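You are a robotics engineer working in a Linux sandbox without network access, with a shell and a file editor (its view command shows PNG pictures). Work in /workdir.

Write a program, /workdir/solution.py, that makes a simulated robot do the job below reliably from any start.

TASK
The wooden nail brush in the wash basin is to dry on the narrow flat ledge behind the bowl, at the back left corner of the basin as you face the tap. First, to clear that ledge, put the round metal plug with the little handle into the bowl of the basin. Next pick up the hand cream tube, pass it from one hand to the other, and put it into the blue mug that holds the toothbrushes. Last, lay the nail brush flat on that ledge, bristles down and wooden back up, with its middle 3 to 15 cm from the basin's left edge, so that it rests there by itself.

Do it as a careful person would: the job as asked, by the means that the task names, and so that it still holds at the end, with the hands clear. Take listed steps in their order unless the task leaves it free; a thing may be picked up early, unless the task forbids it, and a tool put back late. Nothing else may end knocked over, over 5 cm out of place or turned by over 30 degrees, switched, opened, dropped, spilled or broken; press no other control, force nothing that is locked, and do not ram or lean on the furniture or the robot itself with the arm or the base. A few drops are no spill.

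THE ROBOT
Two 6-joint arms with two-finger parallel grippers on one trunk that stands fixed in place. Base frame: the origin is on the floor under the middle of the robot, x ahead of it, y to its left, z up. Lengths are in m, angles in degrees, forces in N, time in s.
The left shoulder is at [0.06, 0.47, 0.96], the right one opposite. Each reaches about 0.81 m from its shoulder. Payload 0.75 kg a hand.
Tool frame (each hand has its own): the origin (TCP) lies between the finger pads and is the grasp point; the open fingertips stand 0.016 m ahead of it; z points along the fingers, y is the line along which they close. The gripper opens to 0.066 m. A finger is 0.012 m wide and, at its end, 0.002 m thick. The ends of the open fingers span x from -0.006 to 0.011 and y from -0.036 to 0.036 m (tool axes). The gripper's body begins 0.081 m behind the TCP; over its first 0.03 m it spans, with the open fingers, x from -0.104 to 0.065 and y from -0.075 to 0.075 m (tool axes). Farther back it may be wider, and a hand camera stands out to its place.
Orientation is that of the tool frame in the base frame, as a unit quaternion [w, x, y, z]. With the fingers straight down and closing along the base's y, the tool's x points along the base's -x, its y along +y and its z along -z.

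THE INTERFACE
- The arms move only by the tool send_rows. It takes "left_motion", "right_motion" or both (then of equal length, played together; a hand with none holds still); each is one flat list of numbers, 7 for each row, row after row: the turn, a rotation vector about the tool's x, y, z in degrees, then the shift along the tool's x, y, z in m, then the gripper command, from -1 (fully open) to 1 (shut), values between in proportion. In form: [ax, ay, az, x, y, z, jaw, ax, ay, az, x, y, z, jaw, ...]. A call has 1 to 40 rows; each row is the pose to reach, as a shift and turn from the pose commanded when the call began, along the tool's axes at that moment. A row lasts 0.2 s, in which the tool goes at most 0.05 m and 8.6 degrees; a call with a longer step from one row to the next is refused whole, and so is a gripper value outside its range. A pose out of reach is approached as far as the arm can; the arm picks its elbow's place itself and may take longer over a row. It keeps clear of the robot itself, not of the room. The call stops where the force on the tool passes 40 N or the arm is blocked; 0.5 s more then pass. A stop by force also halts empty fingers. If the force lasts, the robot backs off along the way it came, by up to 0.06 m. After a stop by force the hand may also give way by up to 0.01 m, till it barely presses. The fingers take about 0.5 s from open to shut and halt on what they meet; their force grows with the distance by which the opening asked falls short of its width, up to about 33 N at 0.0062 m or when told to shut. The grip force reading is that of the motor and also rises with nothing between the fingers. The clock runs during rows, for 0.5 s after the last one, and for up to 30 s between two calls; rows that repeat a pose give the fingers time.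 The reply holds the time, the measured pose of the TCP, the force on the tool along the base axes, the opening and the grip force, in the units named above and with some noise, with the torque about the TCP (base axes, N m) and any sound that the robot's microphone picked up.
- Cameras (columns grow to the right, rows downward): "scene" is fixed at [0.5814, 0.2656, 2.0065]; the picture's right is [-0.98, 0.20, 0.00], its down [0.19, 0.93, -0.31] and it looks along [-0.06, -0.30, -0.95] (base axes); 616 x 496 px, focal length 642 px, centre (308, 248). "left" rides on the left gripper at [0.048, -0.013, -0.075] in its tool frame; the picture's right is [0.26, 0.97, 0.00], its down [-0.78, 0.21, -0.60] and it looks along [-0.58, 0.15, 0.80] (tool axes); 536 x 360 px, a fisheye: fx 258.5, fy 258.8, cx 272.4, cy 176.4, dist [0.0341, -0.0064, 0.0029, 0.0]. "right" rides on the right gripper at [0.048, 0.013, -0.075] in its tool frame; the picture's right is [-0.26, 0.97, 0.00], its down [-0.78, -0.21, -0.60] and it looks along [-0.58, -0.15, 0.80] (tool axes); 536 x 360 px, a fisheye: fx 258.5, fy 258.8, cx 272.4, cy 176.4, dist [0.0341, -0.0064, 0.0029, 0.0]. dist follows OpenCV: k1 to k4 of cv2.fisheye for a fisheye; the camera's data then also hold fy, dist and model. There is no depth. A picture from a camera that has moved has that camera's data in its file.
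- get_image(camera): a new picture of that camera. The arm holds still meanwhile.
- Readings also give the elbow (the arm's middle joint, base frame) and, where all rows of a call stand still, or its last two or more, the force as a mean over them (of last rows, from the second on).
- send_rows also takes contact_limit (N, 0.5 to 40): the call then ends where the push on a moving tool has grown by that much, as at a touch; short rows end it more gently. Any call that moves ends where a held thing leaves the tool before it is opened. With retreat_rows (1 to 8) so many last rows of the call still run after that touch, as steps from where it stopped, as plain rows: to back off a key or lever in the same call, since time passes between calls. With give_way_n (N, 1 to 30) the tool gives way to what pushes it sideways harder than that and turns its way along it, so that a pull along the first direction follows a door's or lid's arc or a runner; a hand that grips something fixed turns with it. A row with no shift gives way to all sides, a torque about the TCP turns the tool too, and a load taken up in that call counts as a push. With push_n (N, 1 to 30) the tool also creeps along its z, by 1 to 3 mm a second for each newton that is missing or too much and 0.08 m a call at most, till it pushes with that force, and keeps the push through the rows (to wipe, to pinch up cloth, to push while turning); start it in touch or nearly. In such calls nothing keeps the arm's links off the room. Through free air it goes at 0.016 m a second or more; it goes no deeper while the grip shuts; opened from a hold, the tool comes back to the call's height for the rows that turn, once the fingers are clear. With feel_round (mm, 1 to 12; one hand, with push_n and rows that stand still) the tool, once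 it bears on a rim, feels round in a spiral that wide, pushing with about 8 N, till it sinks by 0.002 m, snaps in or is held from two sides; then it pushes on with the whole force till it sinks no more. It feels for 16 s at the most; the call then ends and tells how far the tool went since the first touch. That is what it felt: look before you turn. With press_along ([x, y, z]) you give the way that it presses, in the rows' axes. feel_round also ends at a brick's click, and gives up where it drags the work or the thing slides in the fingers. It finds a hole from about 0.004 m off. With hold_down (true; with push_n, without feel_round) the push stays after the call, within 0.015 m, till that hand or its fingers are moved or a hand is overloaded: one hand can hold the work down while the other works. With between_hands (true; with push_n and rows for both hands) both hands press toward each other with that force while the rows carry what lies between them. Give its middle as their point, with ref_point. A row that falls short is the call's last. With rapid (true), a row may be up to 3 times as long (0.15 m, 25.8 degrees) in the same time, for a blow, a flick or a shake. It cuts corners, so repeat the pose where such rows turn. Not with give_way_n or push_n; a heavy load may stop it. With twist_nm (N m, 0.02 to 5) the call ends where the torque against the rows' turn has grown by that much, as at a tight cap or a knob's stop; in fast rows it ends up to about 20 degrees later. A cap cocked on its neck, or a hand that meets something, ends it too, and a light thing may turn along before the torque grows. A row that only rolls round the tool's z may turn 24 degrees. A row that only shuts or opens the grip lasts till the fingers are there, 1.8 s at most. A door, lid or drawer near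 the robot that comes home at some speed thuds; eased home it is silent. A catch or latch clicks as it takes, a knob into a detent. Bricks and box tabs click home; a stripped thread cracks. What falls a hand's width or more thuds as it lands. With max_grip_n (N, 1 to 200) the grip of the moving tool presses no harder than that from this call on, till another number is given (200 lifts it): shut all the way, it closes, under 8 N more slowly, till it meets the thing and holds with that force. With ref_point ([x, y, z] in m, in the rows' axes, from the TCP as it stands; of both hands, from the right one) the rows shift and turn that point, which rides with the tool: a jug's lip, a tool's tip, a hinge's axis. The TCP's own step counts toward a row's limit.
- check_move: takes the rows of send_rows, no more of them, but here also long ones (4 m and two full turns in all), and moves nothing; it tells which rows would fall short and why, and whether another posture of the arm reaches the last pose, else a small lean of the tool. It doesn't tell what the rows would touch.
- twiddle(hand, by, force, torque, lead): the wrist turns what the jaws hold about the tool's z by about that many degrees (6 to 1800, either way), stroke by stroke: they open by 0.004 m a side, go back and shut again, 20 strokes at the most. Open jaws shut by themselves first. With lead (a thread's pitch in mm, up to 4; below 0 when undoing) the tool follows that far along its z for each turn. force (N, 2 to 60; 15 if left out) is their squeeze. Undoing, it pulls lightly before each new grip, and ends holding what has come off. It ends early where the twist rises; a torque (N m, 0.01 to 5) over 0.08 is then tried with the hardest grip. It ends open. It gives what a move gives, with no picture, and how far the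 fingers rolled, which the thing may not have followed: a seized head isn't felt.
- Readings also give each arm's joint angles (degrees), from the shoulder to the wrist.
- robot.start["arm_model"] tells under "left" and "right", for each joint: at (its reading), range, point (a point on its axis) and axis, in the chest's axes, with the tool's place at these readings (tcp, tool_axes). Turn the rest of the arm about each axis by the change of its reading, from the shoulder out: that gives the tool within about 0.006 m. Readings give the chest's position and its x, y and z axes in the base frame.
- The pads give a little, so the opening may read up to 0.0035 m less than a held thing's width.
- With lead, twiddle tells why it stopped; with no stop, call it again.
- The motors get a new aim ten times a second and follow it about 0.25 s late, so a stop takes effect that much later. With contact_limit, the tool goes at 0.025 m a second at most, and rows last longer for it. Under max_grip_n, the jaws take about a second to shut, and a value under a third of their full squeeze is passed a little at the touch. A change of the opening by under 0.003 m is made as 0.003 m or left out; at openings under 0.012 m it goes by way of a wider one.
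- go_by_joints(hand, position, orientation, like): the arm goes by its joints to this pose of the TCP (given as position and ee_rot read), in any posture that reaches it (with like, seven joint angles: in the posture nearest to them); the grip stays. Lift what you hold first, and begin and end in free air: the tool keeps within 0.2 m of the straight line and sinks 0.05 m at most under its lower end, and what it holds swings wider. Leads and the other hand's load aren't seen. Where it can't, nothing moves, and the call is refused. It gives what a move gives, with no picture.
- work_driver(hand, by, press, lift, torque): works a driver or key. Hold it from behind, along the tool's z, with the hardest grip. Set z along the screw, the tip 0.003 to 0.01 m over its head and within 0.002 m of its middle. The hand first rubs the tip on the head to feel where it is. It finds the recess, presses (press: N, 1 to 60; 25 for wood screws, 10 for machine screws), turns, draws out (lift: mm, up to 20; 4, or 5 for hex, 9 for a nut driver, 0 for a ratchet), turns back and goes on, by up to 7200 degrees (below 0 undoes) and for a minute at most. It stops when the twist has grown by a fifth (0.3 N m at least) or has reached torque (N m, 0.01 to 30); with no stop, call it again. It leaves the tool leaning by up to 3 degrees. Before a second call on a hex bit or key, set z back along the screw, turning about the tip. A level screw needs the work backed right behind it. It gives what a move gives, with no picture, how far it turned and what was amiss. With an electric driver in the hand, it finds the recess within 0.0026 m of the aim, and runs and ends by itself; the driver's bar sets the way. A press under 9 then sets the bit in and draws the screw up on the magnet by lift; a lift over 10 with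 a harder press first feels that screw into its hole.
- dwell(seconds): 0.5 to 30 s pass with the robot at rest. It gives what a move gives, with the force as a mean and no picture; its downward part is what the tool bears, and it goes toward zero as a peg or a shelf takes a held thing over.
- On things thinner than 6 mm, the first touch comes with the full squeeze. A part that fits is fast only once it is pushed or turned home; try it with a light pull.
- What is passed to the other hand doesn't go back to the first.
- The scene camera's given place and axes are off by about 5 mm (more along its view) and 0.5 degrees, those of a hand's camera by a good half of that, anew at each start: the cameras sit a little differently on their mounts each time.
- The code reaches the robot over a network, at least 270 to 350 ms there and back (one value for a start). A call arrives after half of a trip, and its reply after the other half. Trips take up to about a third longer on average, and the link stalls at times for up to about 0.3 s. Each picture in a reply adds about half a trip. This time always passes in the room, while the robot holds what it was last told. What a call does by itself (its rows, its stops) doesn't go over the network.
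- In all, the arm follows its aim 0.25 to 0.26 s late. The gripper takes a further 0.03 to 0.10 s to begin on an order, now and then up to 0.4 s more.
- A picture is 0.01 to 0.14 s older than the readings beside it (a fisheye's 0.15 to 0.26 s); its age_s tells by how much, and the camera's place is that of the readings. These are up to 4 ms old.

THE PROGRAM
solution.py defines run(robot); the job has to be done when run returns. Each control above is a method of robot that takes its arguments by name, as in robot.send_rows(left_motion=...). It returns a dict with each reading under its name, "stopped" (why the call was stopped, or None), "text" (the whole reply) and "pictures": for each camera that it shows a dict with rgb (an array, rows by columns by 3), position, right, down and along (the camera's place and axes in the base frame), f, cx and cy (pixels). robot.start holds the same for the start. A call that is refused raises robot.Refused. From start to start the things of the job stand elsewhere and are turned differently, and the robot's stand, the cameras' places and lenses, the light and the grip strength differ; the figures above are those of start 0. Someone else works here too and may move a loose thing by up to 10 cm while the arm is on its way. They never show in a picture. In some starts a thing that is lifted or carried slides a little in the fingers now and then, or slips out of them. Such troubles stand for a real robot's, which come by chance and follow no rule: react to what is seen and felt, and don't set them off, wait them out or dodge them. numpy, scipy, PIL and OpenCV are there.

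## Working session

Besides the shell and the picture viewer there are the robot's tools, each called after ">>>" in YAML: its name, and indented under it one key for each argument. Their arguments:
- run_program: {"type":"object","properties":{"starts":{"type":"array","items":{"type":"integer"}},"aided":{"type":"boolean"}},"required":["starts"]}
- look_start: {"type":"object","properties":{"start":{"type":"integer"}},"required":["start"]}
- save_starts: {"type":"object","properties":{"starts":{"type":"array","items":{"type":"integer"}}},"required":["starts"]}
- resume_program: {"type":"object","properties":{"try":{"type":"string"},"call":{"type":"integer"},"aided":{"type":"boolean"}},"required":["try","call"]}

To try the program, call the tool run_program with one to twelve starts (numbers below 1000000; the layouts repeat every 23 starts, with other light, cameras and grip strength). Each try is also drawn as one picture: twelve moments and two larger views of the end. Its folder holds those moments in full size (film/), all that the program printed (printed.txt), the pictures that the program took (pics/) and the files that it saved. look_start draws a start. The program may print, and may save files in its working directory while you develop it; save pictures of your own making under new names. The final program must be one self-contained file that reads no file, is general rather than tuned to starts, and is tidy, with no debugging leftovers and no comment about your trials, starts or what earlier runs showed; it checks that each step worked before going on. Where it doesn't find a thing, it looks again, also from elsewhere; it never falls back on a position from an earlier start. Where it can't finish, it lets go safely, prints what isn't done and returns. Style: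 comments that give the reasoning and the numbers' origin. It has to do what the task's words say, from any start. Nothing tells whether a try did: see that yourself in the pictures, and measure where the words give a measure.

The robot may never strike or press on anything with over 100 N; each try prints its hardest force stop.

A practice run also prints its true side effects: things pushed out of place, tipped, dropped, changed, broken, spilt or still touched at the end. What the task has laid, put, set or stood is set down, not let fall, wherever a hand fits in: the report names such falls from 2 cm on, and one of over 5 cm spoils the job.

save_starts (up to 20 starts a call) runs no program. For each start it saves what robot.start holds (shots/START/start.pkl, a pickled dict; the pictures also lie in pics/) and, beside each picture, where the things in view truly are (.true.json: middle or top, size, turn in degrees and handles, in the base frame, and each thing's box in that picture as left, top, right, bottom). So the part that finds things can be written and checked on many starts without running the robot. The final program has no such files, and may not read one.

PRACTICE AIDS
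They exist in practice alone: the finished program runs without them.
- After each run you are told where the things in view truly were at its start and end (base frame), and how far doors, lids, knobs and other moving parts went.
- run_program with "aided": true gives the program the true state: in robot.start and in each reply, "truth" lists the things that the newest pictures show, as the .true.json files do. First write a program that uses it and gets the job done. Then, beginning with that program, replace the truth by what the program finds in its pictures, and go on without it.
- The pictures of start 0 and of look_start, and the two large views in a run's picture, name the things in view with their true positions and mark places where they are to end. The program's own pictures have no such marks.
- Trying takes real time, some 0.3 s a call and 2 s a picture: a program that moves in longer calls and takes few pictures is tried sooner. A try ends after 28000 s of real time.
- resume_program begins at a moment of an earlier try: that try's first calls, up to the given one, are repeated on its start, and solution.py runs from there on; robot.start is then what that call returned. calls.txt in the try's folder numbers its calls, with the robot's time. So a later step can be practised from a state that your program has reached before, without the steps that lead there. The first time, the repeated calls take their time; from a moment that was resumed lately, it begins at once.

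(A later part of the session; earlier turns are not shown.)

```bash
cd /workdir/dev; cat p5_job.py
```

```text
# ---------------------------------------------------------------- planning and moving

PAD_MIDDLE = 0.003  # the pads lie this far along the tool's x
OUT_OF_REACH = 1000  # the cost of a pose that an arm cannot take
BLOCKED = 25  # the cost of one in which the hand would be some millimetres inside something
LOOK_FROM = 0.11  # from here a thing shows whole between the fingers


def grasps(height, headings, pitches, roll, beyond=0.0, lean=0.0):
    """Tool poses in a thing's frame that have its axis at this height between the pads, so far beyond the TCP."""
    inset = np.multiply.outer(beyond, UP) + [PAD_MIDDLE, 0, 0]
    return Pose(np.multiply.outer(height, UP), about_x(lean) @ hand_axes(headings, pitches, roll)) @ Pose(-inset)


class Grip(NamedTuple):
    """Ways to take a thing."""
    tools: Pose  # in the thing's frame
    dislike: np.ndarray  # for each of them
    opening: float  # with which the hand comes
    widths: tuple  # the least and the most that the thing can measure between the shut fingers


class Spots(NamedTuple):
    """Ways to set a thing down."""
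    poses: Pose
    dislike: np.ndarray

    def sample(self, count):
        some = np.random.default_rng(0).permutation(len(self.dislike))[:count]
        return Spots(self.poses[some], self.dislike[some])


def drawn_back(tool, distance):
    return tool + -distance * tool.z


class Worker:
    """Two arms that look for things, take them and set them down without touching anything else."""

    def __init__(self, robot):
        self.robot = robot
        self.left, self.right = Arm(robot, "left"), Arm(robot, "right")
        self.left.other, self.right.other = self.right, self.left
        self.arms = self.left, self.right
        self.room = Room(locate_basin(View(robot.start["pictures"]["scene"])))
        self.cameras = {arm: HandCamera(arm, self.room) for arm in self.arms}
        self.scene_shift = np.zeros(3)
        self.laid = set()  # the things that were set down where they are; one that fell there is set down anew
        self.seen_from = {}  # for each thing, the place of the camera that last showed it
        # What else may pass for a thing: its name, the place, and from where it does so (None: anywhere).
        self.decoys = [("plug", self.room.basin.at(BOWL_MIDDLE + [DRAIN, 0, 0]), None)]

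    # ------------------------------------------------------------ getting about

    def costs(self, arm, way, opening=None, load=True):
        """How awkward each of many options is, and the posture in which it begins.

        way lists the tool poses that an option passes; each of them holds all options."""
        best, first = np.full(len(way[0].p), np.inf), np.zeros((len(way[0].p), 6))
        for bent in arm.bends:
            postures = np.array([arm.posture(tools, bent) for tools in way])
            cost = arm.strain(postures).max(0)
            usable = cost < 4
            cost[~usable] += OUT_OF_REACH
            if usable.any():
                cost[usable] += arm.balls(postures[:, usable], opening, load).crowding(self.room).max(0)
            # Without this, the hand might roll right round to reach the same pose.
            cost += np.abs(postures[0] - arm.angles)[:, 3:].sum(-1) / (300 if len(arm.bends) > 1 else 1000)
            better = cost < best
            best[better], first[better] = cost[better], postures[0, better]
        for snag in arm.snags:
            apart = np.hypot(length(way[-1].p - snag.p) / 0.05, length(turn_of(way[-1].R @ snag.R.T)) / 12)
            best += 20 * np.exp(-apart ** 2)
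        return best, first

    def travel(self, arm, posture):
        """Go to a posture by the clearest of a few routes."""
        def raised(angles, lift):
            return arm.posture(arm.forward(angles) + lift, np.sign(angles[4]))

        lifts = [(0, 0, 0), (0, 0, 0.06), (-0.07, 0, 0.02), (-0.07, 0, 0.12)]
        routes = [[arm.angles, raised(arm.angles, first), raised(posture, last), posture]
                  for first in lifts for last in lifts]
        other = arm.other.balls(arm.other.angles)

        def cost(route):
            way = np.vstack([np.linspace(a, b, 12) for a, b in zip(route, route[1:])])
            balls = arm.balls(way)
            steps = length(np.diff(balls.places, axis=0)).mean(-1)
            close = balls.crowding(self.room, 0.015) + balls.crowding(other, 0.015)
            beyond = shortfall(np.minimum(way - LOWEST, HIGHEST - way), 3).sum(-1) + shortfall(way[:, 2], 38)
            return steps @ (1 + (close + beyond)[1:])

        route = min(routes, key=cost)
        arm.swing([b for a, b in zip(route, route[1:]) if np.abs(b - a).max() > 0.5])

    def travel_to(self, arm, tool):
        self.travel(arm, self.costs(arm, [tool[None]])[1][0])

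    def park(self, arm):
        """Wait beside the basin's front, out of the other hand's and the scene camera's way."""
        if arm is self.left:
            place = Pose([0.36, 0.42, 1.03], hand_axes(-40, 35))
        else:
            place = Pose([0.33, -0.29, 1.06], hand_axes(85, 60, 180))
        if length(place.p - arm.tool.p) > 0.03:
            self.travel_to(arm, place)

    # ------------------------------------------------------------ looking

    def overview(self, reply=None):
        view = View((reply or self.robot.get_image(camera="scene"))["pictures"]["scene"])
        view.camera += self.scene_shift
        return view

    def look(self, arm):
        return self.cameras[arm].look()

    def face(self, arm, point, distance=0.33, dip=40, heading=None):
        """Turn the open hand's camera on a point, looking down by about dip."""
        # Ten degrees off the tool's z, the camera sees past the fingertips.
        sight = unit(np.array([-0.18, 0.08 * arm.side, 1]))
        headings, pitches = grid(np.arange(-180, 180, 10), np.arange(20, 86, 5))
        axes = hand_axes(headings, pitches, 0 if arm is self.left else 180)
        tools = Pose(point, axes) @ Pose(-arm.camera - distance * sight)
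        cost, postures = self.costs(arm, [tools], WIDE)
        cost += ((90 - angle_between(axes @ sight, -UP) - dip) / 10) ** 2
        if heading is not None:
            cost += (wrap(headings - heading) / 30) ** 2
        rays = point - np.multiply.outer(np.linspace(0.07, distance, 14), axes @ sight)
        cost += (shortfall(self.room.distance(rays).min(0), 0.025) / 0.012) ** 2
        cost += arm.balls(postures, WIDE).crowding(arm.other.balls(arm.other.angles), 0.04)
        arm.jaw = WIDE
        self.travel(arm, postures[np.argmin(cost)])

    def lookouts(self):
        """Views of the basin: from above, then through the free hands from one place after another."""
        yield self.overview()
        left, right = self.left, self.right
        for arm, point, dip, heading in ((left, LEFT_LEDGE, 40, -10), (left, BOWL_MIDDLE + [0, 0.06, 0], 55, -40),
                                         (right, BOWL_MIDDLE - [0, 0.06, 0], 65, 40), (right, RIGHT_LEDGE, 45, 10),
                                         (left, LEFT_LEDGE, 50, -60), (left, BOWL_MIDDLE, 45, -90)):
            if not arm.load:
                if not arm.other.load:
                    self.park(arm.other)
                self.face(arm, self.room.basin.at(point), dip=dip, heading=heading)
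                yield self.look(arm)

    def spot_anew(self, name, view, within=np.inf):
        """Search a view for a thing, so far round where it last was, and note where it is."""
        spots = self.room.spots(name)
        if name in self.room.things:
            spots = spots[length((spots - self.room.things[name].p)[:, :2]) < within]
        thing = locate(name, view, spots, [place for taken_for, place, eye in self.decoys
                                           if taken_for == name and (eye is None or length(eye - view.camera.p) < 0.05)])
        if thing is not None:
            self.room.things[name], self.seen_from[name] = thing, view.camera.p
        return thing is not None

    def seek(self, name):
        if not any(self.spot_anew(name, view) for view in self.lookouts()):
            self.decoys = []  # it may be at one of these after all
            raise Trouble(f"the {name} is nowhere to be seen")

    def follow(self, name, view):
        """Bring a thing's pose up to date; False if the view does not show it."""
        last = self.room.things[name]
        thing, share = refit(name, self.room.past_others(name, view), last)
        # Less proof will do for a thing that shows exactly where it is expected.
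        if share < CONVINCING[name] * (0.7 if length(thing.p - last.p) < 0.005 else 1):
            return self.spot_anew(name, view, within=0.13)  # someone may move it by 0.1
        self.room.things[name], self.seen_from[name] = thing, view.camera.p
        return True

    def rule_out(self, name):
        self.decoys.append((name, self.room.mark(name), self.seen_from[name]))
        del self.room.things[name]

    def watch(self, arm, name):
        view = self.look(arm)
        if not self.follow(name, view):
            self.rule_out(name)
            raise Trouble(f"the {name} is no longer where it was")
        if name == "plug" and "tube" in self.room.things and length(self.room.mark("tube") - arm.tool.p) < 0.25:
            self.follow("tube", view)  # it stands right beside the hand's way, and tips easily
        return self.room.things[name]

    def survey(self):
        """Find everything. The scene camera's place is off by up to 2 cm, too much for fingertips
        that work near the wall, so the left hand's camera tells where the basin really is."""
        self.park(self.right)
        self.face(self.left, self.room.basin.at(LEFT_LEDGE), heading=-20)
        close = self.look(self.left)
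        basin = fit(BASIN_LOOK, [close], self.room.basin, (0.008, 0.008, 0), 0)
        if borne_out(BASIN_LOOK, [close], basin) > 0.4:
            self.scene_shift += basin.p - self.room.basin.p
            self.room.basin = basin
        above = self.overview(self.robot.start)
        for name in LOOKS:
            # From above, the tube's band is all but hidden.
            views = (close, above) if name == "tube" else (above, close)
            if not any(self.spot_anew(name, view) for view in views):
                with reported(f"looking for the {name}"):
                    self.seek(name)

    def check_hold(self, arm):
        """Measure how the load lies in the hand. It can slide and swing, but only between the pads."""
        views = [self.look(arm)]
        pads = arm.hold.inverse().p[2]
        thing = fit(LOOKS[arm.load], views, arm.tool @ arm.hold, (0.007, 0.002, 0.006), (3, 10, 3), pads, arm.tool.R)
        if borne_out(LOOKS[arm.load], views, thing) > 0.7 * CONVINCING[arm.load]:  # the fingers hide part of it
            arm.hold = arm.tool.inverse() @ thing

    # ------------------------------------------------------------ taking and setting down

    def grasp_costs(self, arm, name, grip):
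        """How awkward each of the ways to take a thing is, as it now lies."""
        tools = self.room.things[name] @ grip.tools
        way = [drawn_back(tools, distance) for distance in (LOOK_FROM, 0.04, 0)]
        # On the way in, nothing should come between the camera and the thing.
        mark = self.room.mark(name)
        rays = mark + np.multiply.outer(np.linspace(0.3, 1, 8), [pose.at(arm.camera) - mark for pose in way])
        hidden = shortfall(self.room.distance(rays, but=name).min((0, 1)), 0.004) / 0.005
        return self.costs(arm, way, grip.opening)[0] + np.minimum(hidden ** 2, 8) + grip.dislike

    def judge(self, arm, name, grip, spots):
        """A function that gives grasp_costs, together with those of then setting the thing on one of the spots."""
        @cache
        def later(way):
            poses, dislike = spots.sample(600)
            cost = self.costs(arm, [poses @ grip.tools[way]], grip.opening)[0] + dislike
            return min(cost.min() - dislike.min(), 2 * BLOCKED)

        def costs():
            cost = self.grasp_costs(arm, name, grip)
            if spots is None or cost.min() > OUT_OF_REACH:
                return cost
            return cost + [later(way) if cost[way] < cost.min() + 15 else 2 * BLOCKED for way in range(len(cost))]
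        return costs

    def close_in(self, arm, name, watch, choose, opening):
        """Bring the open hand round a thing, looking anew at every step, as it may be moved meanwhile."""
        first = self.room.things[name]
        goal = choose(None)
        arm.jaw = WIDE
        self.travel_to(arm, drawn_back(goal, LOOK_FROM))
        leeway = np.array([0.003, 0.002, 0.004])  # the pads must meet the thing together
        for _ in range(14):
            thing = watch(arm, name)
            if abs(angle_between(thing.z, UP) - angle_between(first.z, UP)) > 30:
                raise Trouble(f"the {name} does not lie as it seemed to")
            goal = choose(goal)
            miss = goal.inverse().at(arm.tool.p)
            behind, aside = -miss[2], np.hypot(*miss[:2])
            if aside > 0.025 or length(turn_of(goal.R @ arm.tool.R.T)) > 12:
                arm.move(drawn_back(arm.tool, max(LOOK_FROM - behind, 0)))
                arm.jaw = WIDE
                self.travel_to(arm, drawn_back(goal, LOOK_FROM))
                continue
            if (np.abs(miss) < leeway).all():
                return thing
            if behind < 0.01:
                leeway += 0.001  # the joints' friction may not let it get any nearer
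            if aside > 0.004 + 0.2 * behind and behind > 0.01:
                distance = behind
            else:
                distance = 0.05 if behind > 0.08 else 0.025 if behind > 0.04 else 0
            arm.jaw = opening
            arm.move(drawn_back(goal, distance), pace=0.01 if distance else 0.004,
                     within=0.002 + 0.08 * distance if distance else None)
        raise Trouble(f"the {arm.name} hand did not get round the {name}")

    def take(self, arm, name, watch, choose, opening, widths):
        """Grip a thing. watch looks where it is, and choose gives the tool's pose for that."""
        thing = self.close_in(arm, name, watch, choose, opening)
        hold = arm.tool.inverse() @ thing
        arm.grip(0)
        if not widths[0] < arm.opening < widths[1]:
            shut = arm.opening
            arm.grip(opening)
            if shut < EMPTY:
                self.rule_out(name)
            raise Trouble(f"the {arm.name} hand shut to {shut:.3f} m, which is not the {name}")
        del self.room.things[name]
        self.laid.discard(name)
        # Shutting has drawn the thing's axis to the middle between the pads.
        between = hold.p - hold.z * (hold.p @ hold.z)
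        arm.load, arm.hold = name, hold + [0, -between[1], 0]

    def pick_up(self, name, grip, arms, spots=None):
        """Lift a thing with the hand that suits best, also for the spots that it is to go to. Returns that hand."""
        judges = {arm: self.judge(arm, name, grip, spots) for arm in arms}
< truncated lines 295-569 >
...      leaving = left.posture(drawn_back(tube @ left.hold.inverse(), 0.08), 1)
            taker = np.array([right.posture(drawn_back(tube @ grasp, distance), 1) for distance in (0, LOOK_FROM)])
            giving, taking = left.balls(giver), right.balls(taker[0], 0.044)
            cost = (np.maximum(left.strain(giver), left.strain(leaving)) + right.strain(taker).max(0)
                    + giving.crowding(self.room, 0.025) + taking.crowding(self.room, 0.025)
                    + left.balls(giver, load=False).crowding(taking, 0.005))
            # Upright and low over the bowl, a tube that slips does no harm.
            astray = shortfall(FLOOR_HALF - 0.04, np.abs(tube.p - middle)[:, :2])
            cost += (length(astray) / 0.03) ** 2 + ((tube.p[:, 2] - RIM_HEIGHT) / 0.15) ** 2
            return -cost - (angle_between(tube.z, UP) / 25) ** 2 - (rows[:, 6] / 14) ** 2

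        start, spread = [0.41, -0.03, 0.87, 90, 0, 0, 0], [0.03, 0.05, 0.03, 30, 12, 12, 12]
        found = {end: search(lambda rows: score(rows, end), start, spread, rounds=14) for end in (0, 180)}
        end = max(found, key=lambda end: found[end][1])
        tube, grasp = layout(found[end][0][None], end)
        return tube[0], grasp[0]

    def feel_tube(self, arm):
        """The height on the tube at which a hand holds it.

        A slide hardly shows to that hand's camera. But above its band the tube is a wedge, 1 mm thinner
        for every 3.2 mm up it, so pads that are closer together lie flat on it at a known height."""
        tool = arm.hold.inverse()
        height = tool.at([PAD_MIDDLE, 0, 0])[2]
        if arm.opening < 0.026:
            before, height = height, 0.139 - 3.2 * arm.opening
            arm.hold = arm.hold @ Pose((before - height) * UP, about_z(wrap(heading_of(tool.y) - 90, 180)))
        return height

    def check_hold(self, arm):
        if arm.load == "tube":
            self.feel_tube(arm)
        else:
            super().check_hold(arm)

    def fit_held_tube(self, arm, look, view, shift, swing):
        """shift and swing are along the tube, across the pads and between them."""
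        height = self.feel_tube(arm)
        guess = arm.tool @ arm.hold
        axes = np.c_[guess.z, arm.tool.y, np.cross(guess.z, arm.tool.y)]
        return fit(look, [view], guess, shift, swing, height, axes)

    def see_held_tube(self, arm):
        """Where the other hand sees the tube that this one holds, by whichever end is not in the fingers."""
        view = self.look(arm.other)
        tube = self.fit_held_tube(arm, LOOKS["tube"], view, (0.006, 0.004, 0.005), (10, 12, 4))
        if borne_out([CRIMP if self.feel_tube(arm) < 0.08 else GREEN_BAND], [view], tube) < 0.35:
            raise Trouble(f"the tube is not where the {arm.name} hand should hold it")
        # The two arms disagree by some millimetres, so only the swing is taken over.
        pads = Pose(self.feel_tube(arm) * UP)
        arm.hold = Pose((arm.hold @ pads).p, arm.tool.R.T @ tube.R) @ pads.inverse()
        return tube

    def inspect_tube(self, arm):
        """Have the other hand look at the held tube from the side."""
        self.face(arm.other, (arm.tool @ arm.hold).at(0.06 * UP), 0.32, 20, heading_of(arm.tool.z) + 90 * arm.side)
        self.see_held_tube(arm)

    def offer_tube(self):
        """Bring the tube before the right hand. Returns where that hand sees it, and its grasp in the tube's frame."""
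        left, right = self.left, self.right
        for _ in range(4):
            planned, grasp = self.plan_meeting(self.crimp_pitch())
            self.travel(left, left.posture(planned @ left.hold.inverse(), 1))
            if self.feel_tube(left) > BELOW_CRIMP - 0.04:  # any nearer, and the two hands' fingers would meet
                print("The tube has slid so far that it leaves the right hand no room, and is gripped anew.")
                self.inspect_tube(left)
                self.set_down(left, self.ledge_spots("tube", Pose()))
                self.fetch("tube", (left,), band_grip)
                continue
            right.jaw = WIDE
            self.travel_to(right, drawn_back(left.tool @ left.hold @ grasp, LOOK_FROM))
            tube = self.see_held_tube(left)
            if length(turn_of(tube.R @ planned.R.T)) < 15:  # else it has swung on the way
                return tube, grasp
        raise Trouble("the left hand did not get to hold the tube still")

    def pass_tube(self):
        left, right = self.left, self.right
        offered, grasp = self.offer_tube()

        def watch_crimp(arm, name):
            views = [self.look(arm)]
            tube = fit([CRIMP], views, offered, 0.004, 3, BELOW_CRIMP)
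            if borne_out([CRIMP], views, tube) < 0.35:
                raise Trouble("the tube has shifted in the left hand")
            self.room.things[name], self.seen_from[name] = tube, views[0].camera.p
            return tube

        self.room.things["tube"] = offered
        try:
            self.take(right, "tube", watch_crimp, lambda last: self.room.things["tube"] @ grasp, 0.044, (0.004, 0.025))
        finally:
            self.room.things.pop("tube", None)
        self.let_go(left, WIDE)
        self.passed = True
        left.move(drawn_back(left.tool, 0.08))
        right.grip(0)  # with the other hand gone, it settles between the pads
        self.check_hanging()

    def plan_stowing(self, last=None):
        """Where the tube is to stand in the mug, and which way the wrist bends for that."""
        cost, postures = self.mug_costs(self.right.hold)
        spots = self.mug_spots()
        if last is not None:
            cost += angle_between(spots.x, last.x) / 5 + 10 * (postures[:, 4] * self.right.angles[4] < 0)
        best = np.argmin(cost)
        if cost[best] > OUT_OF_REACH:
            raise Trouble("the right hand cannot get the tube into the mug as it holds it")
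        return spots[best], np.sign(postures[best, 4])

    def check_hanging(self):
        """Measure how the tube hangs in the right hand. Returns that hand's view past it."""
        right = self.right
        view = self.look(right)
        tube = self.fit_held_tube(right, [PALE_BAND, CRIMP], view, (0.001, 0.002, 0.006), (3, 10, 3))
        if borne_out([PALE_BAND], [view], tube) > 0.2:
            right.hold, self.blind_at = right.tool.inverse() @ tube, 0
        elif abs(right.opening - self.blind_at) > 0.001:
            # When it has slid down, the fingers are so close together that they hide its band.
            self.blind_at = right.opening
            self.inspect_tube(right)
        return view.past((right.tool @ right.hold)(TUBE_SLICES))

    def aim_at_mug(self, spot):
        """Look at the tube and the mug, and plan anew."""
        if not self.follow("mug", self.check_hanging()):
            raise Trouble("the mug is no longer where it was")
        return self.plan_stowing(spot)

    def stow_tube(self):
        right = self.right
        spot, bent = self.plan_stowing()
        # From here the whole mouth of the mug shows above the fingers.
        tool = spot @ right.hold.inverse()
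        self.travel(right, right.posture(tool + (0.05 * UP - 0.11 * unit(tool.z * [1, 1, 0])), bent))
        spot, bent = self.aim_at_mug(spot)
        # The foot first keeps so far above the rim that a slide in the fingers does no harm. From
        # there, it shows between the fingers together with the rim.
        self.travel(right, right.posture((spot + (MUG_HEIGHT + 0.025) * UP) @ right.hold.inverse(), bent))
        for attempt in range(6):
            spot = self.aim_at_mug(spot)[0]
            tube = right.tool @ right.hold
            if attempt and length((tube.p - spot.p)[:2]) < 0.003 + 0.001 * attempt and angle_between(tube.z, UP) < 6:
                break
            right.move((spot + (MUG_HEIGHT + 0.008) * UP) @ right.hold.inverse(), pace=0.008, within=0.003)
        else:
            raise Trouble("the tube did not get over the mug")
        right.move(over_rim(spot @ right.hold.inverse()), pace=0.006, within=0.005)
        self.let_go(right, right.opening + 0.016)  # no wider, for the toothbrushes
        self.room.things["tube"] = spot
        right.move(drawn_back(right.tool, 0.09) + 0.02 * UP, pace=0.008)
        if not self.spot_in_mug(self.look(right)):
            raise Trouble("the tube does not show in the mug")

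    def move_tube(self):
        if "mug" not in self.room.things:
            self.seek("mug")
        if self.passed:
            self.fetch("tube", (self.right,), partial(crimp_grip, pitch=self.crimp_pitch()))
        else:
            self.fetch("tube", (self.left,), band_grip)
            self.pass_tube()
        self.stow_tube()

    def spot_in_mug(self, view):
        """Search a view for the tube in the mug, where only its crimp shows, 2 cm above the rim."""
        standing = self.room.things["mug"] + MUG_FLOOR * UP
        for heading in range(0, 180, 45):
            guess = Pose(standing.p, about_z(heading))
            tube = fit([CRIMP], [view], guess, (0.014, 0.014, 0.004), (4, 4, 20), CRIMP.z)
            miss = tube.at(CRIMP.z * UP) - standing.at(CRIMP.z * UP)
            if borne_out([CRIMP], [view], tube) > 0.35 and length(miss[:2]) < 0.042 and abs(miss[2]) < 0.015:
                self.room.things["tube"] = Pose(standing.p, tube.R)
                return True
        return False

    def spot_anew(self, name, view, within=np.inf):
        return super().spot_anew(name, view, within) or (name == "tube" and self.passed and self.spot_in_mug(view))

    def tube_is_in_mug(self):
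        return self.passed and length(self.room.things["tube"].p - self.room.things["mug"].p) < 0.02

    # ------------------------------------------------------------ the brush

    def tip_brush(self):
        """So near the floor, the hand cannot turn the brush the whole way, only so far that it tips the
        rest by itself: from its side onto its back, and from its back end over end onto its bristles."""
        if abs(roll_of(self.room.things["brush"])) == 90:
            leaning = (fallen("brush", height, 135) for height in (0.022, 0.03))
            arm = self.carry("brush", self.arms, self.bowl_spots("brush", *leaning))
        else:
            # This is done on the ledge, where the hand can lie flat with its body over the bowl.
            # The brush would only stay up on its end if raised by over 60 degrees.
            leaning = Pose(0.03 * UP, about_y(45)), Pose(0.038 * UP, about_y(50))
            arm = self.carry("brush", (self.left,), self.ledge_spots("brush", *leaning))
        self.laid.discard("brush")
        self.park(arm)
        del self.room.things["brush"]
        self.seek("brush")

    def move_brush(self):
        if "brush" in self.room.things and roll_of(self.room.things["brush"]):
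            self.tip_brush()
        else:
            self.watch(self.carry("brush", (self.left,), self.ledge_spots("brush", Pose())), "brush")

    def brush_is_on_ledge(self):
        """Flat and bristles down on the ledge, with a centimetre to spare each way."""
        brush = self.room.basin.inverse() @ self.room.things["brush"]
        x, y, z = brush.p
        return ("brush" in self.laid and angle_between(brush.z, UP) < 10 and abs(z) < 0.015
                and LEDGE_EDGE + 0.02 < x < WALL - 0.02 and 0.04 < BASIN_HALF[1] - y < 0.14)

    # ------------------------------------------------------------ all of it

    def recover(self, name, afresh):
        """Get the hands clear, and find the thing again unless one of them still holds it.

        With afresh, a thing that is still held is left in the bowl, to be gripped anew."""
        for arm in (self.right, self.left):
            if not arm.load:
                self.draw_clear(arm)
        for arm in (self.right, self.left):
            if arm.load:
                self.lift_clear(arm)
                if arm.load == "tube":
                    with reported("inspecting the tube"):
                        self.inspect_tube(arm)
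                if afresh or arm.load != self.fetched:
                    self.leave_in_bowl(arm)
        if not (self.left.load or self.right.load):
            view = self.overview()
            for other in list(self.room.things):
                if other == "mug" or self.room.in_bowl(self.room.things[other].p):
                    self.follow(other, view)  # it may have been knocked aside
            if name not in self.room.things:
                self.seek(name)

    def see_to(self, name, move, is_done):
        """Carry out a step and check it, trying again from wherever things then are."""
        troubled, stuck = name not in self.room.things, 0
        for _ in range(ATTEMPTS):
            with reported(f"moving the {name}"):
                if troubled:
                    stuck = stuck + 1 if self.left.load or self.right.load else 0
                    self.recover(name, afresh=stuck > 1)
                troubled = True
                if name not in self.room.things or not is_done():
                    move()
                if is_done():
                    return True
                troubled = False
        return False

    def leave_in_bowl(self, arm):
        """Set the load down in the bowl: in a way in which it rests, or else as it happens to hang."""
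        balls, mark = LOAD_BALLS[arm.load], Pose(-MARKS[arm.load] * UP)
        hanging = Pose(R=hand_axes(0, [25, 45], 0 if arm.tool.x[2] < 0 else 180) @ arm.hold.R) @ mark
        hanging += np.outer((balls[:, 3] - hanging(balls[:, :3])[..., 2]).max(-1), UP)
        self.set_down(arm, self.bowl_spots(arm.load, *RESTS[arm.load], *hanging))

    def clear_hands(self):
        """Leave both hands empty and away from everything."""
        for arm in sorted(self.arms, key=lambda arm: arm.load is not None):
            with reported(f"clearing the {arm.name} hand"):
                if arm.load:
                    self.lift_clear(arm)
                    self.leave_in_bowl(arm)
                self.draw_clear(arm)

    def do(self):
        """Returns the steps that are not done."""
        self.survey()
        undone = []
        for name, move, is_done, place in (("plug", self.move_plug, self.plug_is_in_bowl, "in the bowl"),
                                           ("tube", self.move_tube, self.tube_is_in_mug, "in the mug"),
                                           ("brush", self.move_brush, self.brush_is_on_ledge, "flat on the ledge")):
            if not self.see_to(name, move, is_done):
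                undone.append(f"the {name} is not {place}")
                self.clear_hands()
        self.clear_hands()
        return undone


def run(robot):
    try:
        undone = Job(robot).do()
    except Trouble as trouble:
        undone = [f"the job had to be broken off, as {trouble}"]
    print("Not done: " + "; ".join(undone) + "." if undone else "The job is done.")
```

```bash
cd /workdir/dev; sed -n 290,572p p5_job.py
```

```text
        arm.load, arm.hold = name, hold + [0, -between[1], 0]

    def pick_up(self, name, grip, arms, spots=None):
        """Lift a thing with the hand that suits best, also for the spots that it is to go to. Returns that hand."""
        judges = {arm: self.judge(arm, name, grip, spots) for arm in arms}
        foreseen = {arm: judges[arm]().min() for arm in arms}
        arm = min(arms, key=foreseen.get)
        tried = []

        def choose(last):
            tools, cost = self.room.things[name] @ grip.tools, judges[arm]()
            if cost.min() > min(foreseen[arm] + BLOCKED, OUT_OF_REACH):
                raise Trouble(f"the {arm.name} hand cannot get at the {name}")
            if last is not None:  # a change of mind costs a detour
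                cost = cost + np.minimum(length(turn_of(tools.R @ last.R.T)) / 3, 4)
            tried[:] = [tools[np.argmin(cost)]]
            return tried[0]

        self.park(arm.other)
        try:
            self.take(arm, name, self.watch, choose, grip.opening, grip.widths)
        except Trouble:
            arm.snags += tried
            raise
        arm.move(arm.tool + 0.025 * UP, pace=0.008)
        self.check_hold(arm)
        return arm

    def set_down(self, arm, spots):
        """Lower the load onto the best of some spots, let go and draw the hand back."""
        name, opening = arm.load, min(arm.opening + 0.021, WIDE)
        for _ in range(3):
            planned = arm.hold
            cost, postures = self.costs(arm, [spots.poses @ planned.inverse()], opening, load=False)
            best = np.argmin(cost + spots.dislike)
            if cost[best] > BLOCKED:
                raise Trouble(f"the {arm.name} hand cannot set the {name} down as it holds it")
            spot = spots.poses[best]
            self.travel(arm, arm.posture((spot + 0.035 * UP) @ planned.inverse(), np.sign(postures[best, 4])))
            self.check_hold(arm)
            if length(turn_of(arm.hold.R @ planned.R.T)) < 8:  # else it has swung on the way
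                break
        arm.move((spot + 0.012 * UP) @ arm.hold.inverse(), pace=0.008, within=0.004)
        arm.move(spot @ arm.hold.inverse(), pace=0.004, within=0.003)
        self.let_go(arm, opening)
        # A hand that lies flat in the bowl has to rise as it draws back.
        rises = np.array([0.01, 0.05, 0.09])
        away = drawn_back(arm.tool, LOOK_FROM) + np.outer(rises, UP)
        arm.move(away[np.argmin(self.costs(arm, [away])[0] + rises / 0.02)], pace=0.01)
        self.room.things[name] = spot
        self.laid.add(name)

    def spots(self, name, places, dislike, rests):
        """A thing at some places in the basin's frame, turned every way and in any of some rests, of
        which the first is liked best. dislike judges its place, and how far it reaches to and fro."""
        flips = (0,) if all(map(lies_upright, rests)) else (0, 180)
        place, rank, yaw, flip = grid(range(len(places)), range(len(rests)), range(-180, 180, 10), flips).astype(int)
        rests = Pose([rest.p for rest in rests], [rest.R for rest in rests])
        poses = Pose(places[place], about_z(yaw)) @ rests[rank] @ Pose(R=about_z(flip))
        body, radius = poses(LOAD_BALLS[name][:, :3]), LOAD_BALLS[name][:, 3].max()
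        dislike = dislike(poses.p, body[..., 0].min(-1) - radius, body[..., 0].max(-1) + radius)
        for other, thing in self.room.things.items():
            if other != name:  # room for a finger beside whatever lies there
                gap = block_gap((thing.inverse() @ self.room.basin)(body), *BLOCKS[other][0]).min(-1) - radius
                dislike += (shortfall(gap, 0.03) / 0.01) ** 2
        liked = dislike < dislike.min() + 4
        return Spots(self.room.basin @ poses[liked], (dislike + 4 * rank)[liked])

    def bowl_spots(self, name, *rests):
        """Near the middle, along the bowl, and off the drain, whose round edge would be taken for the plug's."""
        def dislike(place, front, back):
            x, y, _ = (place - BOWL_MIDDLE).T
            drain = shortfall(np.hypot(x - DRAIN, y), 0.065)
            return np.hypot(x, y) / 0.1 + (back - front) / 0.04 + (drain / 0.015) ** 2

        x, y = grid(np.arange(-0.06, 0.061, 0.02), np.arange(-0.14, 0.141, 0.02))
        return self.spots(name, BOWL_MIDDLE + np.c_[x, y, 0 * x], dislike, rests)

    def ledge_spots(self, name, *rests):
        def dislike(place, front, back):
            # The brush is to lie 3 to 15 cm from the left edge, so 9 cm leaves most room for error.
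            tight = np.hypot(shortfall(front, LEDGE_EDGE + 0.01), shortfall(WALL - back, 0.03))
            return (tight / 0.015) ** 2 + ((BASIN_HALF[1] - place[:, 1] - 0.09) / 0.04) ** 2

        x, inset = grid((0.152, 0.158, 0.164), (0.07, 0.09, 0.11))
        return self.spots(name, np.c_[x, BASIN_HALF[1] - inset, 0 * x], dislike, rests)

    @staticmethod
    def let_go(arm, opening):
        arm.load = None
        arm.grip(opening)

    def lift_clear(self, arm):
        """Raise a load straight up from wherever it was stopped, till there is room round it."""
        lifts = np.arange(0.02, 0.15, 0.01)
        tools = arm.tool + np.outer(lifts, UP)
        cost = arm.balls(arm.posture(tools, np.sign(arm.angles[4]))).crowding(self.room, 0.015) + lifts / 0.05
        arm.move(tools[np.argmin(cost)], pace=0.008)

    def draw_clear(self, arm):
        """Get an empty hand out from wherever it was stopped."""
        fingers = arm.tool([[0, side * arm.opening / 2, 0] for side in (-1, 1)])
        near = min(self.room.distance(fingers).min(), arm.other.balls(arm.other.angles).distance(fingers).min())
        if near < 0.04:
            arm.move(drawn_back(arm.tool, 0.08) + 0.01 * UP, pace=0.008)
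        self.park(arm)


# ---------------------------------------------------------------- the job

MUG_HEIGHT, MUG_FLOOR = 0.105, 0.005
KNOB, BAND, BELOW_CRIMP, BACK = 0.021, 0.037, 0.105, 0.026  # the heights at which things are gripped
ATTEMPTS = 10


def plug_grip(plug):
    if lies_upright(plug):
        heading, pitch = grid(range(-180, 180, 6), range(25, 56, 5))
        return Grip(grasps(KNOB, heading, pitch, 0, 0.004), 0, 0.046, (0.004, 0.022))
    # Tipped over, it has its knob underneath, so it is taken across its disc.
    heading, pitch, roll = grid(range(-180, 180, 15), range(110, 171, 15), (0, 180))
    return Grip(grasps(0.002, heading, pitch, roll, 0.007), 0, WIDE, (0.04, 0.052))


def band_grip(tube):
    """Low on the tube, which leaves the crimp for the other hand."""
    if lies_upright(tube):
        heading, pitch, beyond = grid(range(-180, 180, 5), range(45, 71, 5), (0, 0.007))
    else:
        heading, pitch, beyond = grid([*range(-120, -59, 10), *range(60, 121, 10)], range(60, 101, 5), (0.004, 0.009))
    # The other hand will come along the crimp. If that points across this hand, it has to come
    # askew to miss this one, the less so the flatter this one lies.
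    across = shortfall(54 + 1.45 * (pitch - 55), np.abs(wrap(heading, 180))) / 15
    return Grip(grasps(BAND, heading, pitch, 0, beyond), across ** 2 + beyond / 0.01, 0.052, (0.02, 0.04))


def any_tube_grip(tube):
    """For a tube that is only to be shifted, and may lie tight against something."""
    if lies_upright(tube):
        return band_grip(tube)
    height, heading, pitch, roll = grid((0.012, BAND, 0.062), range(-180, 180, 15), range(50, 131, 10), (0, 180))
    return Grip(grasps(height, heading, pitch, roll, 0.009), np.abs(height - BAND) / 0.01, 0.056, (0.02, 0.044))


def crimp_grip(tube, pitch):
    """High on the tube and with the camera on top, which is how the right hand gets it into the mug."""
    if lies_upright(tube):
        return Grip(grasps(BELOW_CRIMP, [0, 180], pitch, 180), 0, 0.044, (0.004, 0.025))
    # Lying, it can only be pinched by its narrow sides, with the very fingertips.
    return Grip(grasps(0.092, [-90, 90], pitch, 180, 0.01), 0, 0.062, (0.03, 0.048))


def over_rim(tool):
    """The fingers reach about 8 mm below their middle, and must not come down on the mug's rim."""
    return tool + shortfall(tool.p[..., 2:], RIM_HEIGHT + MUG_HEIGHT + 0.012) * UP


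def roll_of(brush):
    """How far the brush has rolled about its length, to the nearest quarter turn."""
    return 90 * round(np.arctan2(brush.y[2], brush.z[2]) / (np.pi / 2))


def brush_grip(brush):
    """From above and along the brush, however it lies. To be turned over, it may be taken near its
    end. Near the bowl's side, the hand has to lean away from that and to grip less deeply."""
    roll = roll_of(brush)
    heading, pitch, offset, beyond, lean = grid((0, 180), np.arange(15, 61, 5), (0, 0.022) if roll else (0,),
                                                (0.002, 0.008), np.arange(-30, 31, 10))
    tools = grasps(0.018 if roll else BACK, heading, pitch, 0, beyond, lean - roll)
    tools += np.outer(offset * np.cos(np.radians(heading)), [-1, 0, 0])
    return Grip(tools, (lean / 10) ** 2 + beyond / 0.004, 0.054, (0.028, 0.044))


GRIPS = {"plug": plug_grip, "tube": any_tube_grip, "brush": brush_grip}


class Job(Worker):
    def __init__(self, robot):
        super().__init__(robot)
        self.passed = False
        self.fetched = None  # the thing that was last taken for its step, rather than to be put aside
        self.blind_at = 0  # the opening at which the tube's band was last hidden from the right camera

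    # ------------------------------------------------------------ any thing

    def grip_for(self, name):
        return GRIPS[name](self.room.things[name])

    def hands_for(self, name):
        """Once passed on, the tube stays with the right hand, unless it has rolled out of that hand's reach."""
        kept = name == "tube" and self.passed and self.grasp_costs(self.right, name, self.grip_for(name)).min() < 50
        return (self.right,) if kept else self.arms

    def in_the_way(self, name, grip, arms):
        """What has to be put aside before these hands can take a thing so: another, the thing itself, or None."""
        def cost(grip, arms):
            return min(self.grasp_costs(arm, name, grip).min() for arm in arms)

        worthwhile = cost(grip, arms) - 20  # five balls' worth of touching
        if worthwhile < 0:
            return None
        gains = {name: worthwhile - cost(self.grip_for(name), self.hands_for(name))}
        for other in GRIPS.keys() & self.room.things.keys() - {name}:
            with self.room.supposing(other, None):
                gains[other] = worthwhile - cost(grip, arms)
        best = max(gains, key=gains.get)
        return best if gains[best] > 0 else None

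    def make_way(self, other, name, arms, grip_for):
        """Shift one thing to a spot in the bowl that lets these hands take another, or that same one."""
        spots = self.bowl_spots(other, *RESTS[other]).sample(600 if other == name else 1500)
        if other == name:
            for index, pose in enumerate(spots.poses):
                with self.room.supposing(name, pose):
                    spots.dislike[index] += min(self.grasp_costs(arm, name, grip_for(pose)).min() for arm in arms)
        else:
            room = length(spots.poses.at(MARKS[other] * UP) - self.room.mark(name))
            spots.dislike[:] += (shortfall(room, 0.2) / 0.03) ** 2
        self.fetched = None
        self.set_down(self.pick_up(other, self.grip_for(other), self.hands_for(other), spots), spots)

    def fetch(self, name, arms, grip_for, spots=None):
        """The hand that holds a thing; if none does, one of these picks it up."""
        for arm in self.arms:
            if arm.load == name:
                return arm
        grip = grip_for(self.room.things[name])
        other = self.in_the_way(name, grip, arms)
        if other:
            self.make_way(other, name, arms, grip_for)
            raise Trouble(f"the {other} had to be put aside first")
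        self.fetched = name
        return self.pick_up(name, grip, arms, spots)

    def carry(self, name, arms, spots):
        """Bring a thing to one of the spots. Returns the hand that did so."""
        arm = self.fetch(name, arms, GRIPS[name], spots)
        self.set_down(arm, spots)
        return arm

    # ------------------------------------------------------------ the plug

    def move_plug(self):
        self.watch(self.carry("plug", self.arms, self.bowl_spots("plug", *RESTS["plug"])), "plug")

    def plug_is_in_bowl(self):
        return "plug" in self.laid and self.room.in_bowl(self.room.things["plug"].p)

    # ------------------------------------------------------------ the tube

    def mug_spots(self):
        """The tube just over the mug's floor, on the side that the toothbrushes lean away from, at any turn."""
        place = self.room.things["mug"].p + [-0.006, 0.008, MUG_FLOOR + 0.006]
        return Pose(place, about_z(np.arange(-180, 180, 3)))

    def mug_costs(self, hold):
        tools = self.mug_spots() @ hold.inverse()
        way = [over_rim(tools + height * UP) for height in (0.13, 0.09, 0.045, 0)]
        return self.costs(self.right, way, 0.03, load=False)

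    def crimp_pitch(self):
        """How the right hand must hold the tube to get it upright into the mug."""
        pitches = np.arange(56, 85, 4)
        cost = [self.mug_costs(crimp_grip(Pose(), pitch).tools[0].inverse())[0].min() for pitch in pitches]
        return pitches[np.argmin(cost + ((pitches - 72) / 20) ** 2)]

    def plan_meeting(self, pitch):
        """Where the left hand offers the tube, and the right hand's grasp in the tube's frame."""
        left, right = self.left, self.right
        middle = self.room.basin.at(BOWL_MIDDLE)

        def layout(rows, end):
            grasp = grasps(BELOW_CRIMP, end + rows[:, 6], pitch, 180)
            tube = Pose(rows[:, :3], about_z(rows[:, 3] - end) @ about_x(rows[:, 4]) @ about_y(rows[:, 5]))
            return tube, grasp

        def score(rows, end):
            tube, grasp = layout(rows, end)
            giver = left.posture(tube @ left.hold.inverse(), 1)
            leaving = left.posture(drawn_back(tube @ left.hold.inverse(), 0.08), 1)
            taker = np.array([right.posture(drawn_back(tube @ grasp, distance), 1) for distance in (0, LOOK_FROM)])
            giving, taking = left.balls(giver), right.balls(taker[0], 0.044)
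            cost = (np.maximum(left.strain(giver), left.strain(leaving)) + right.strain(taker).max(0)
```

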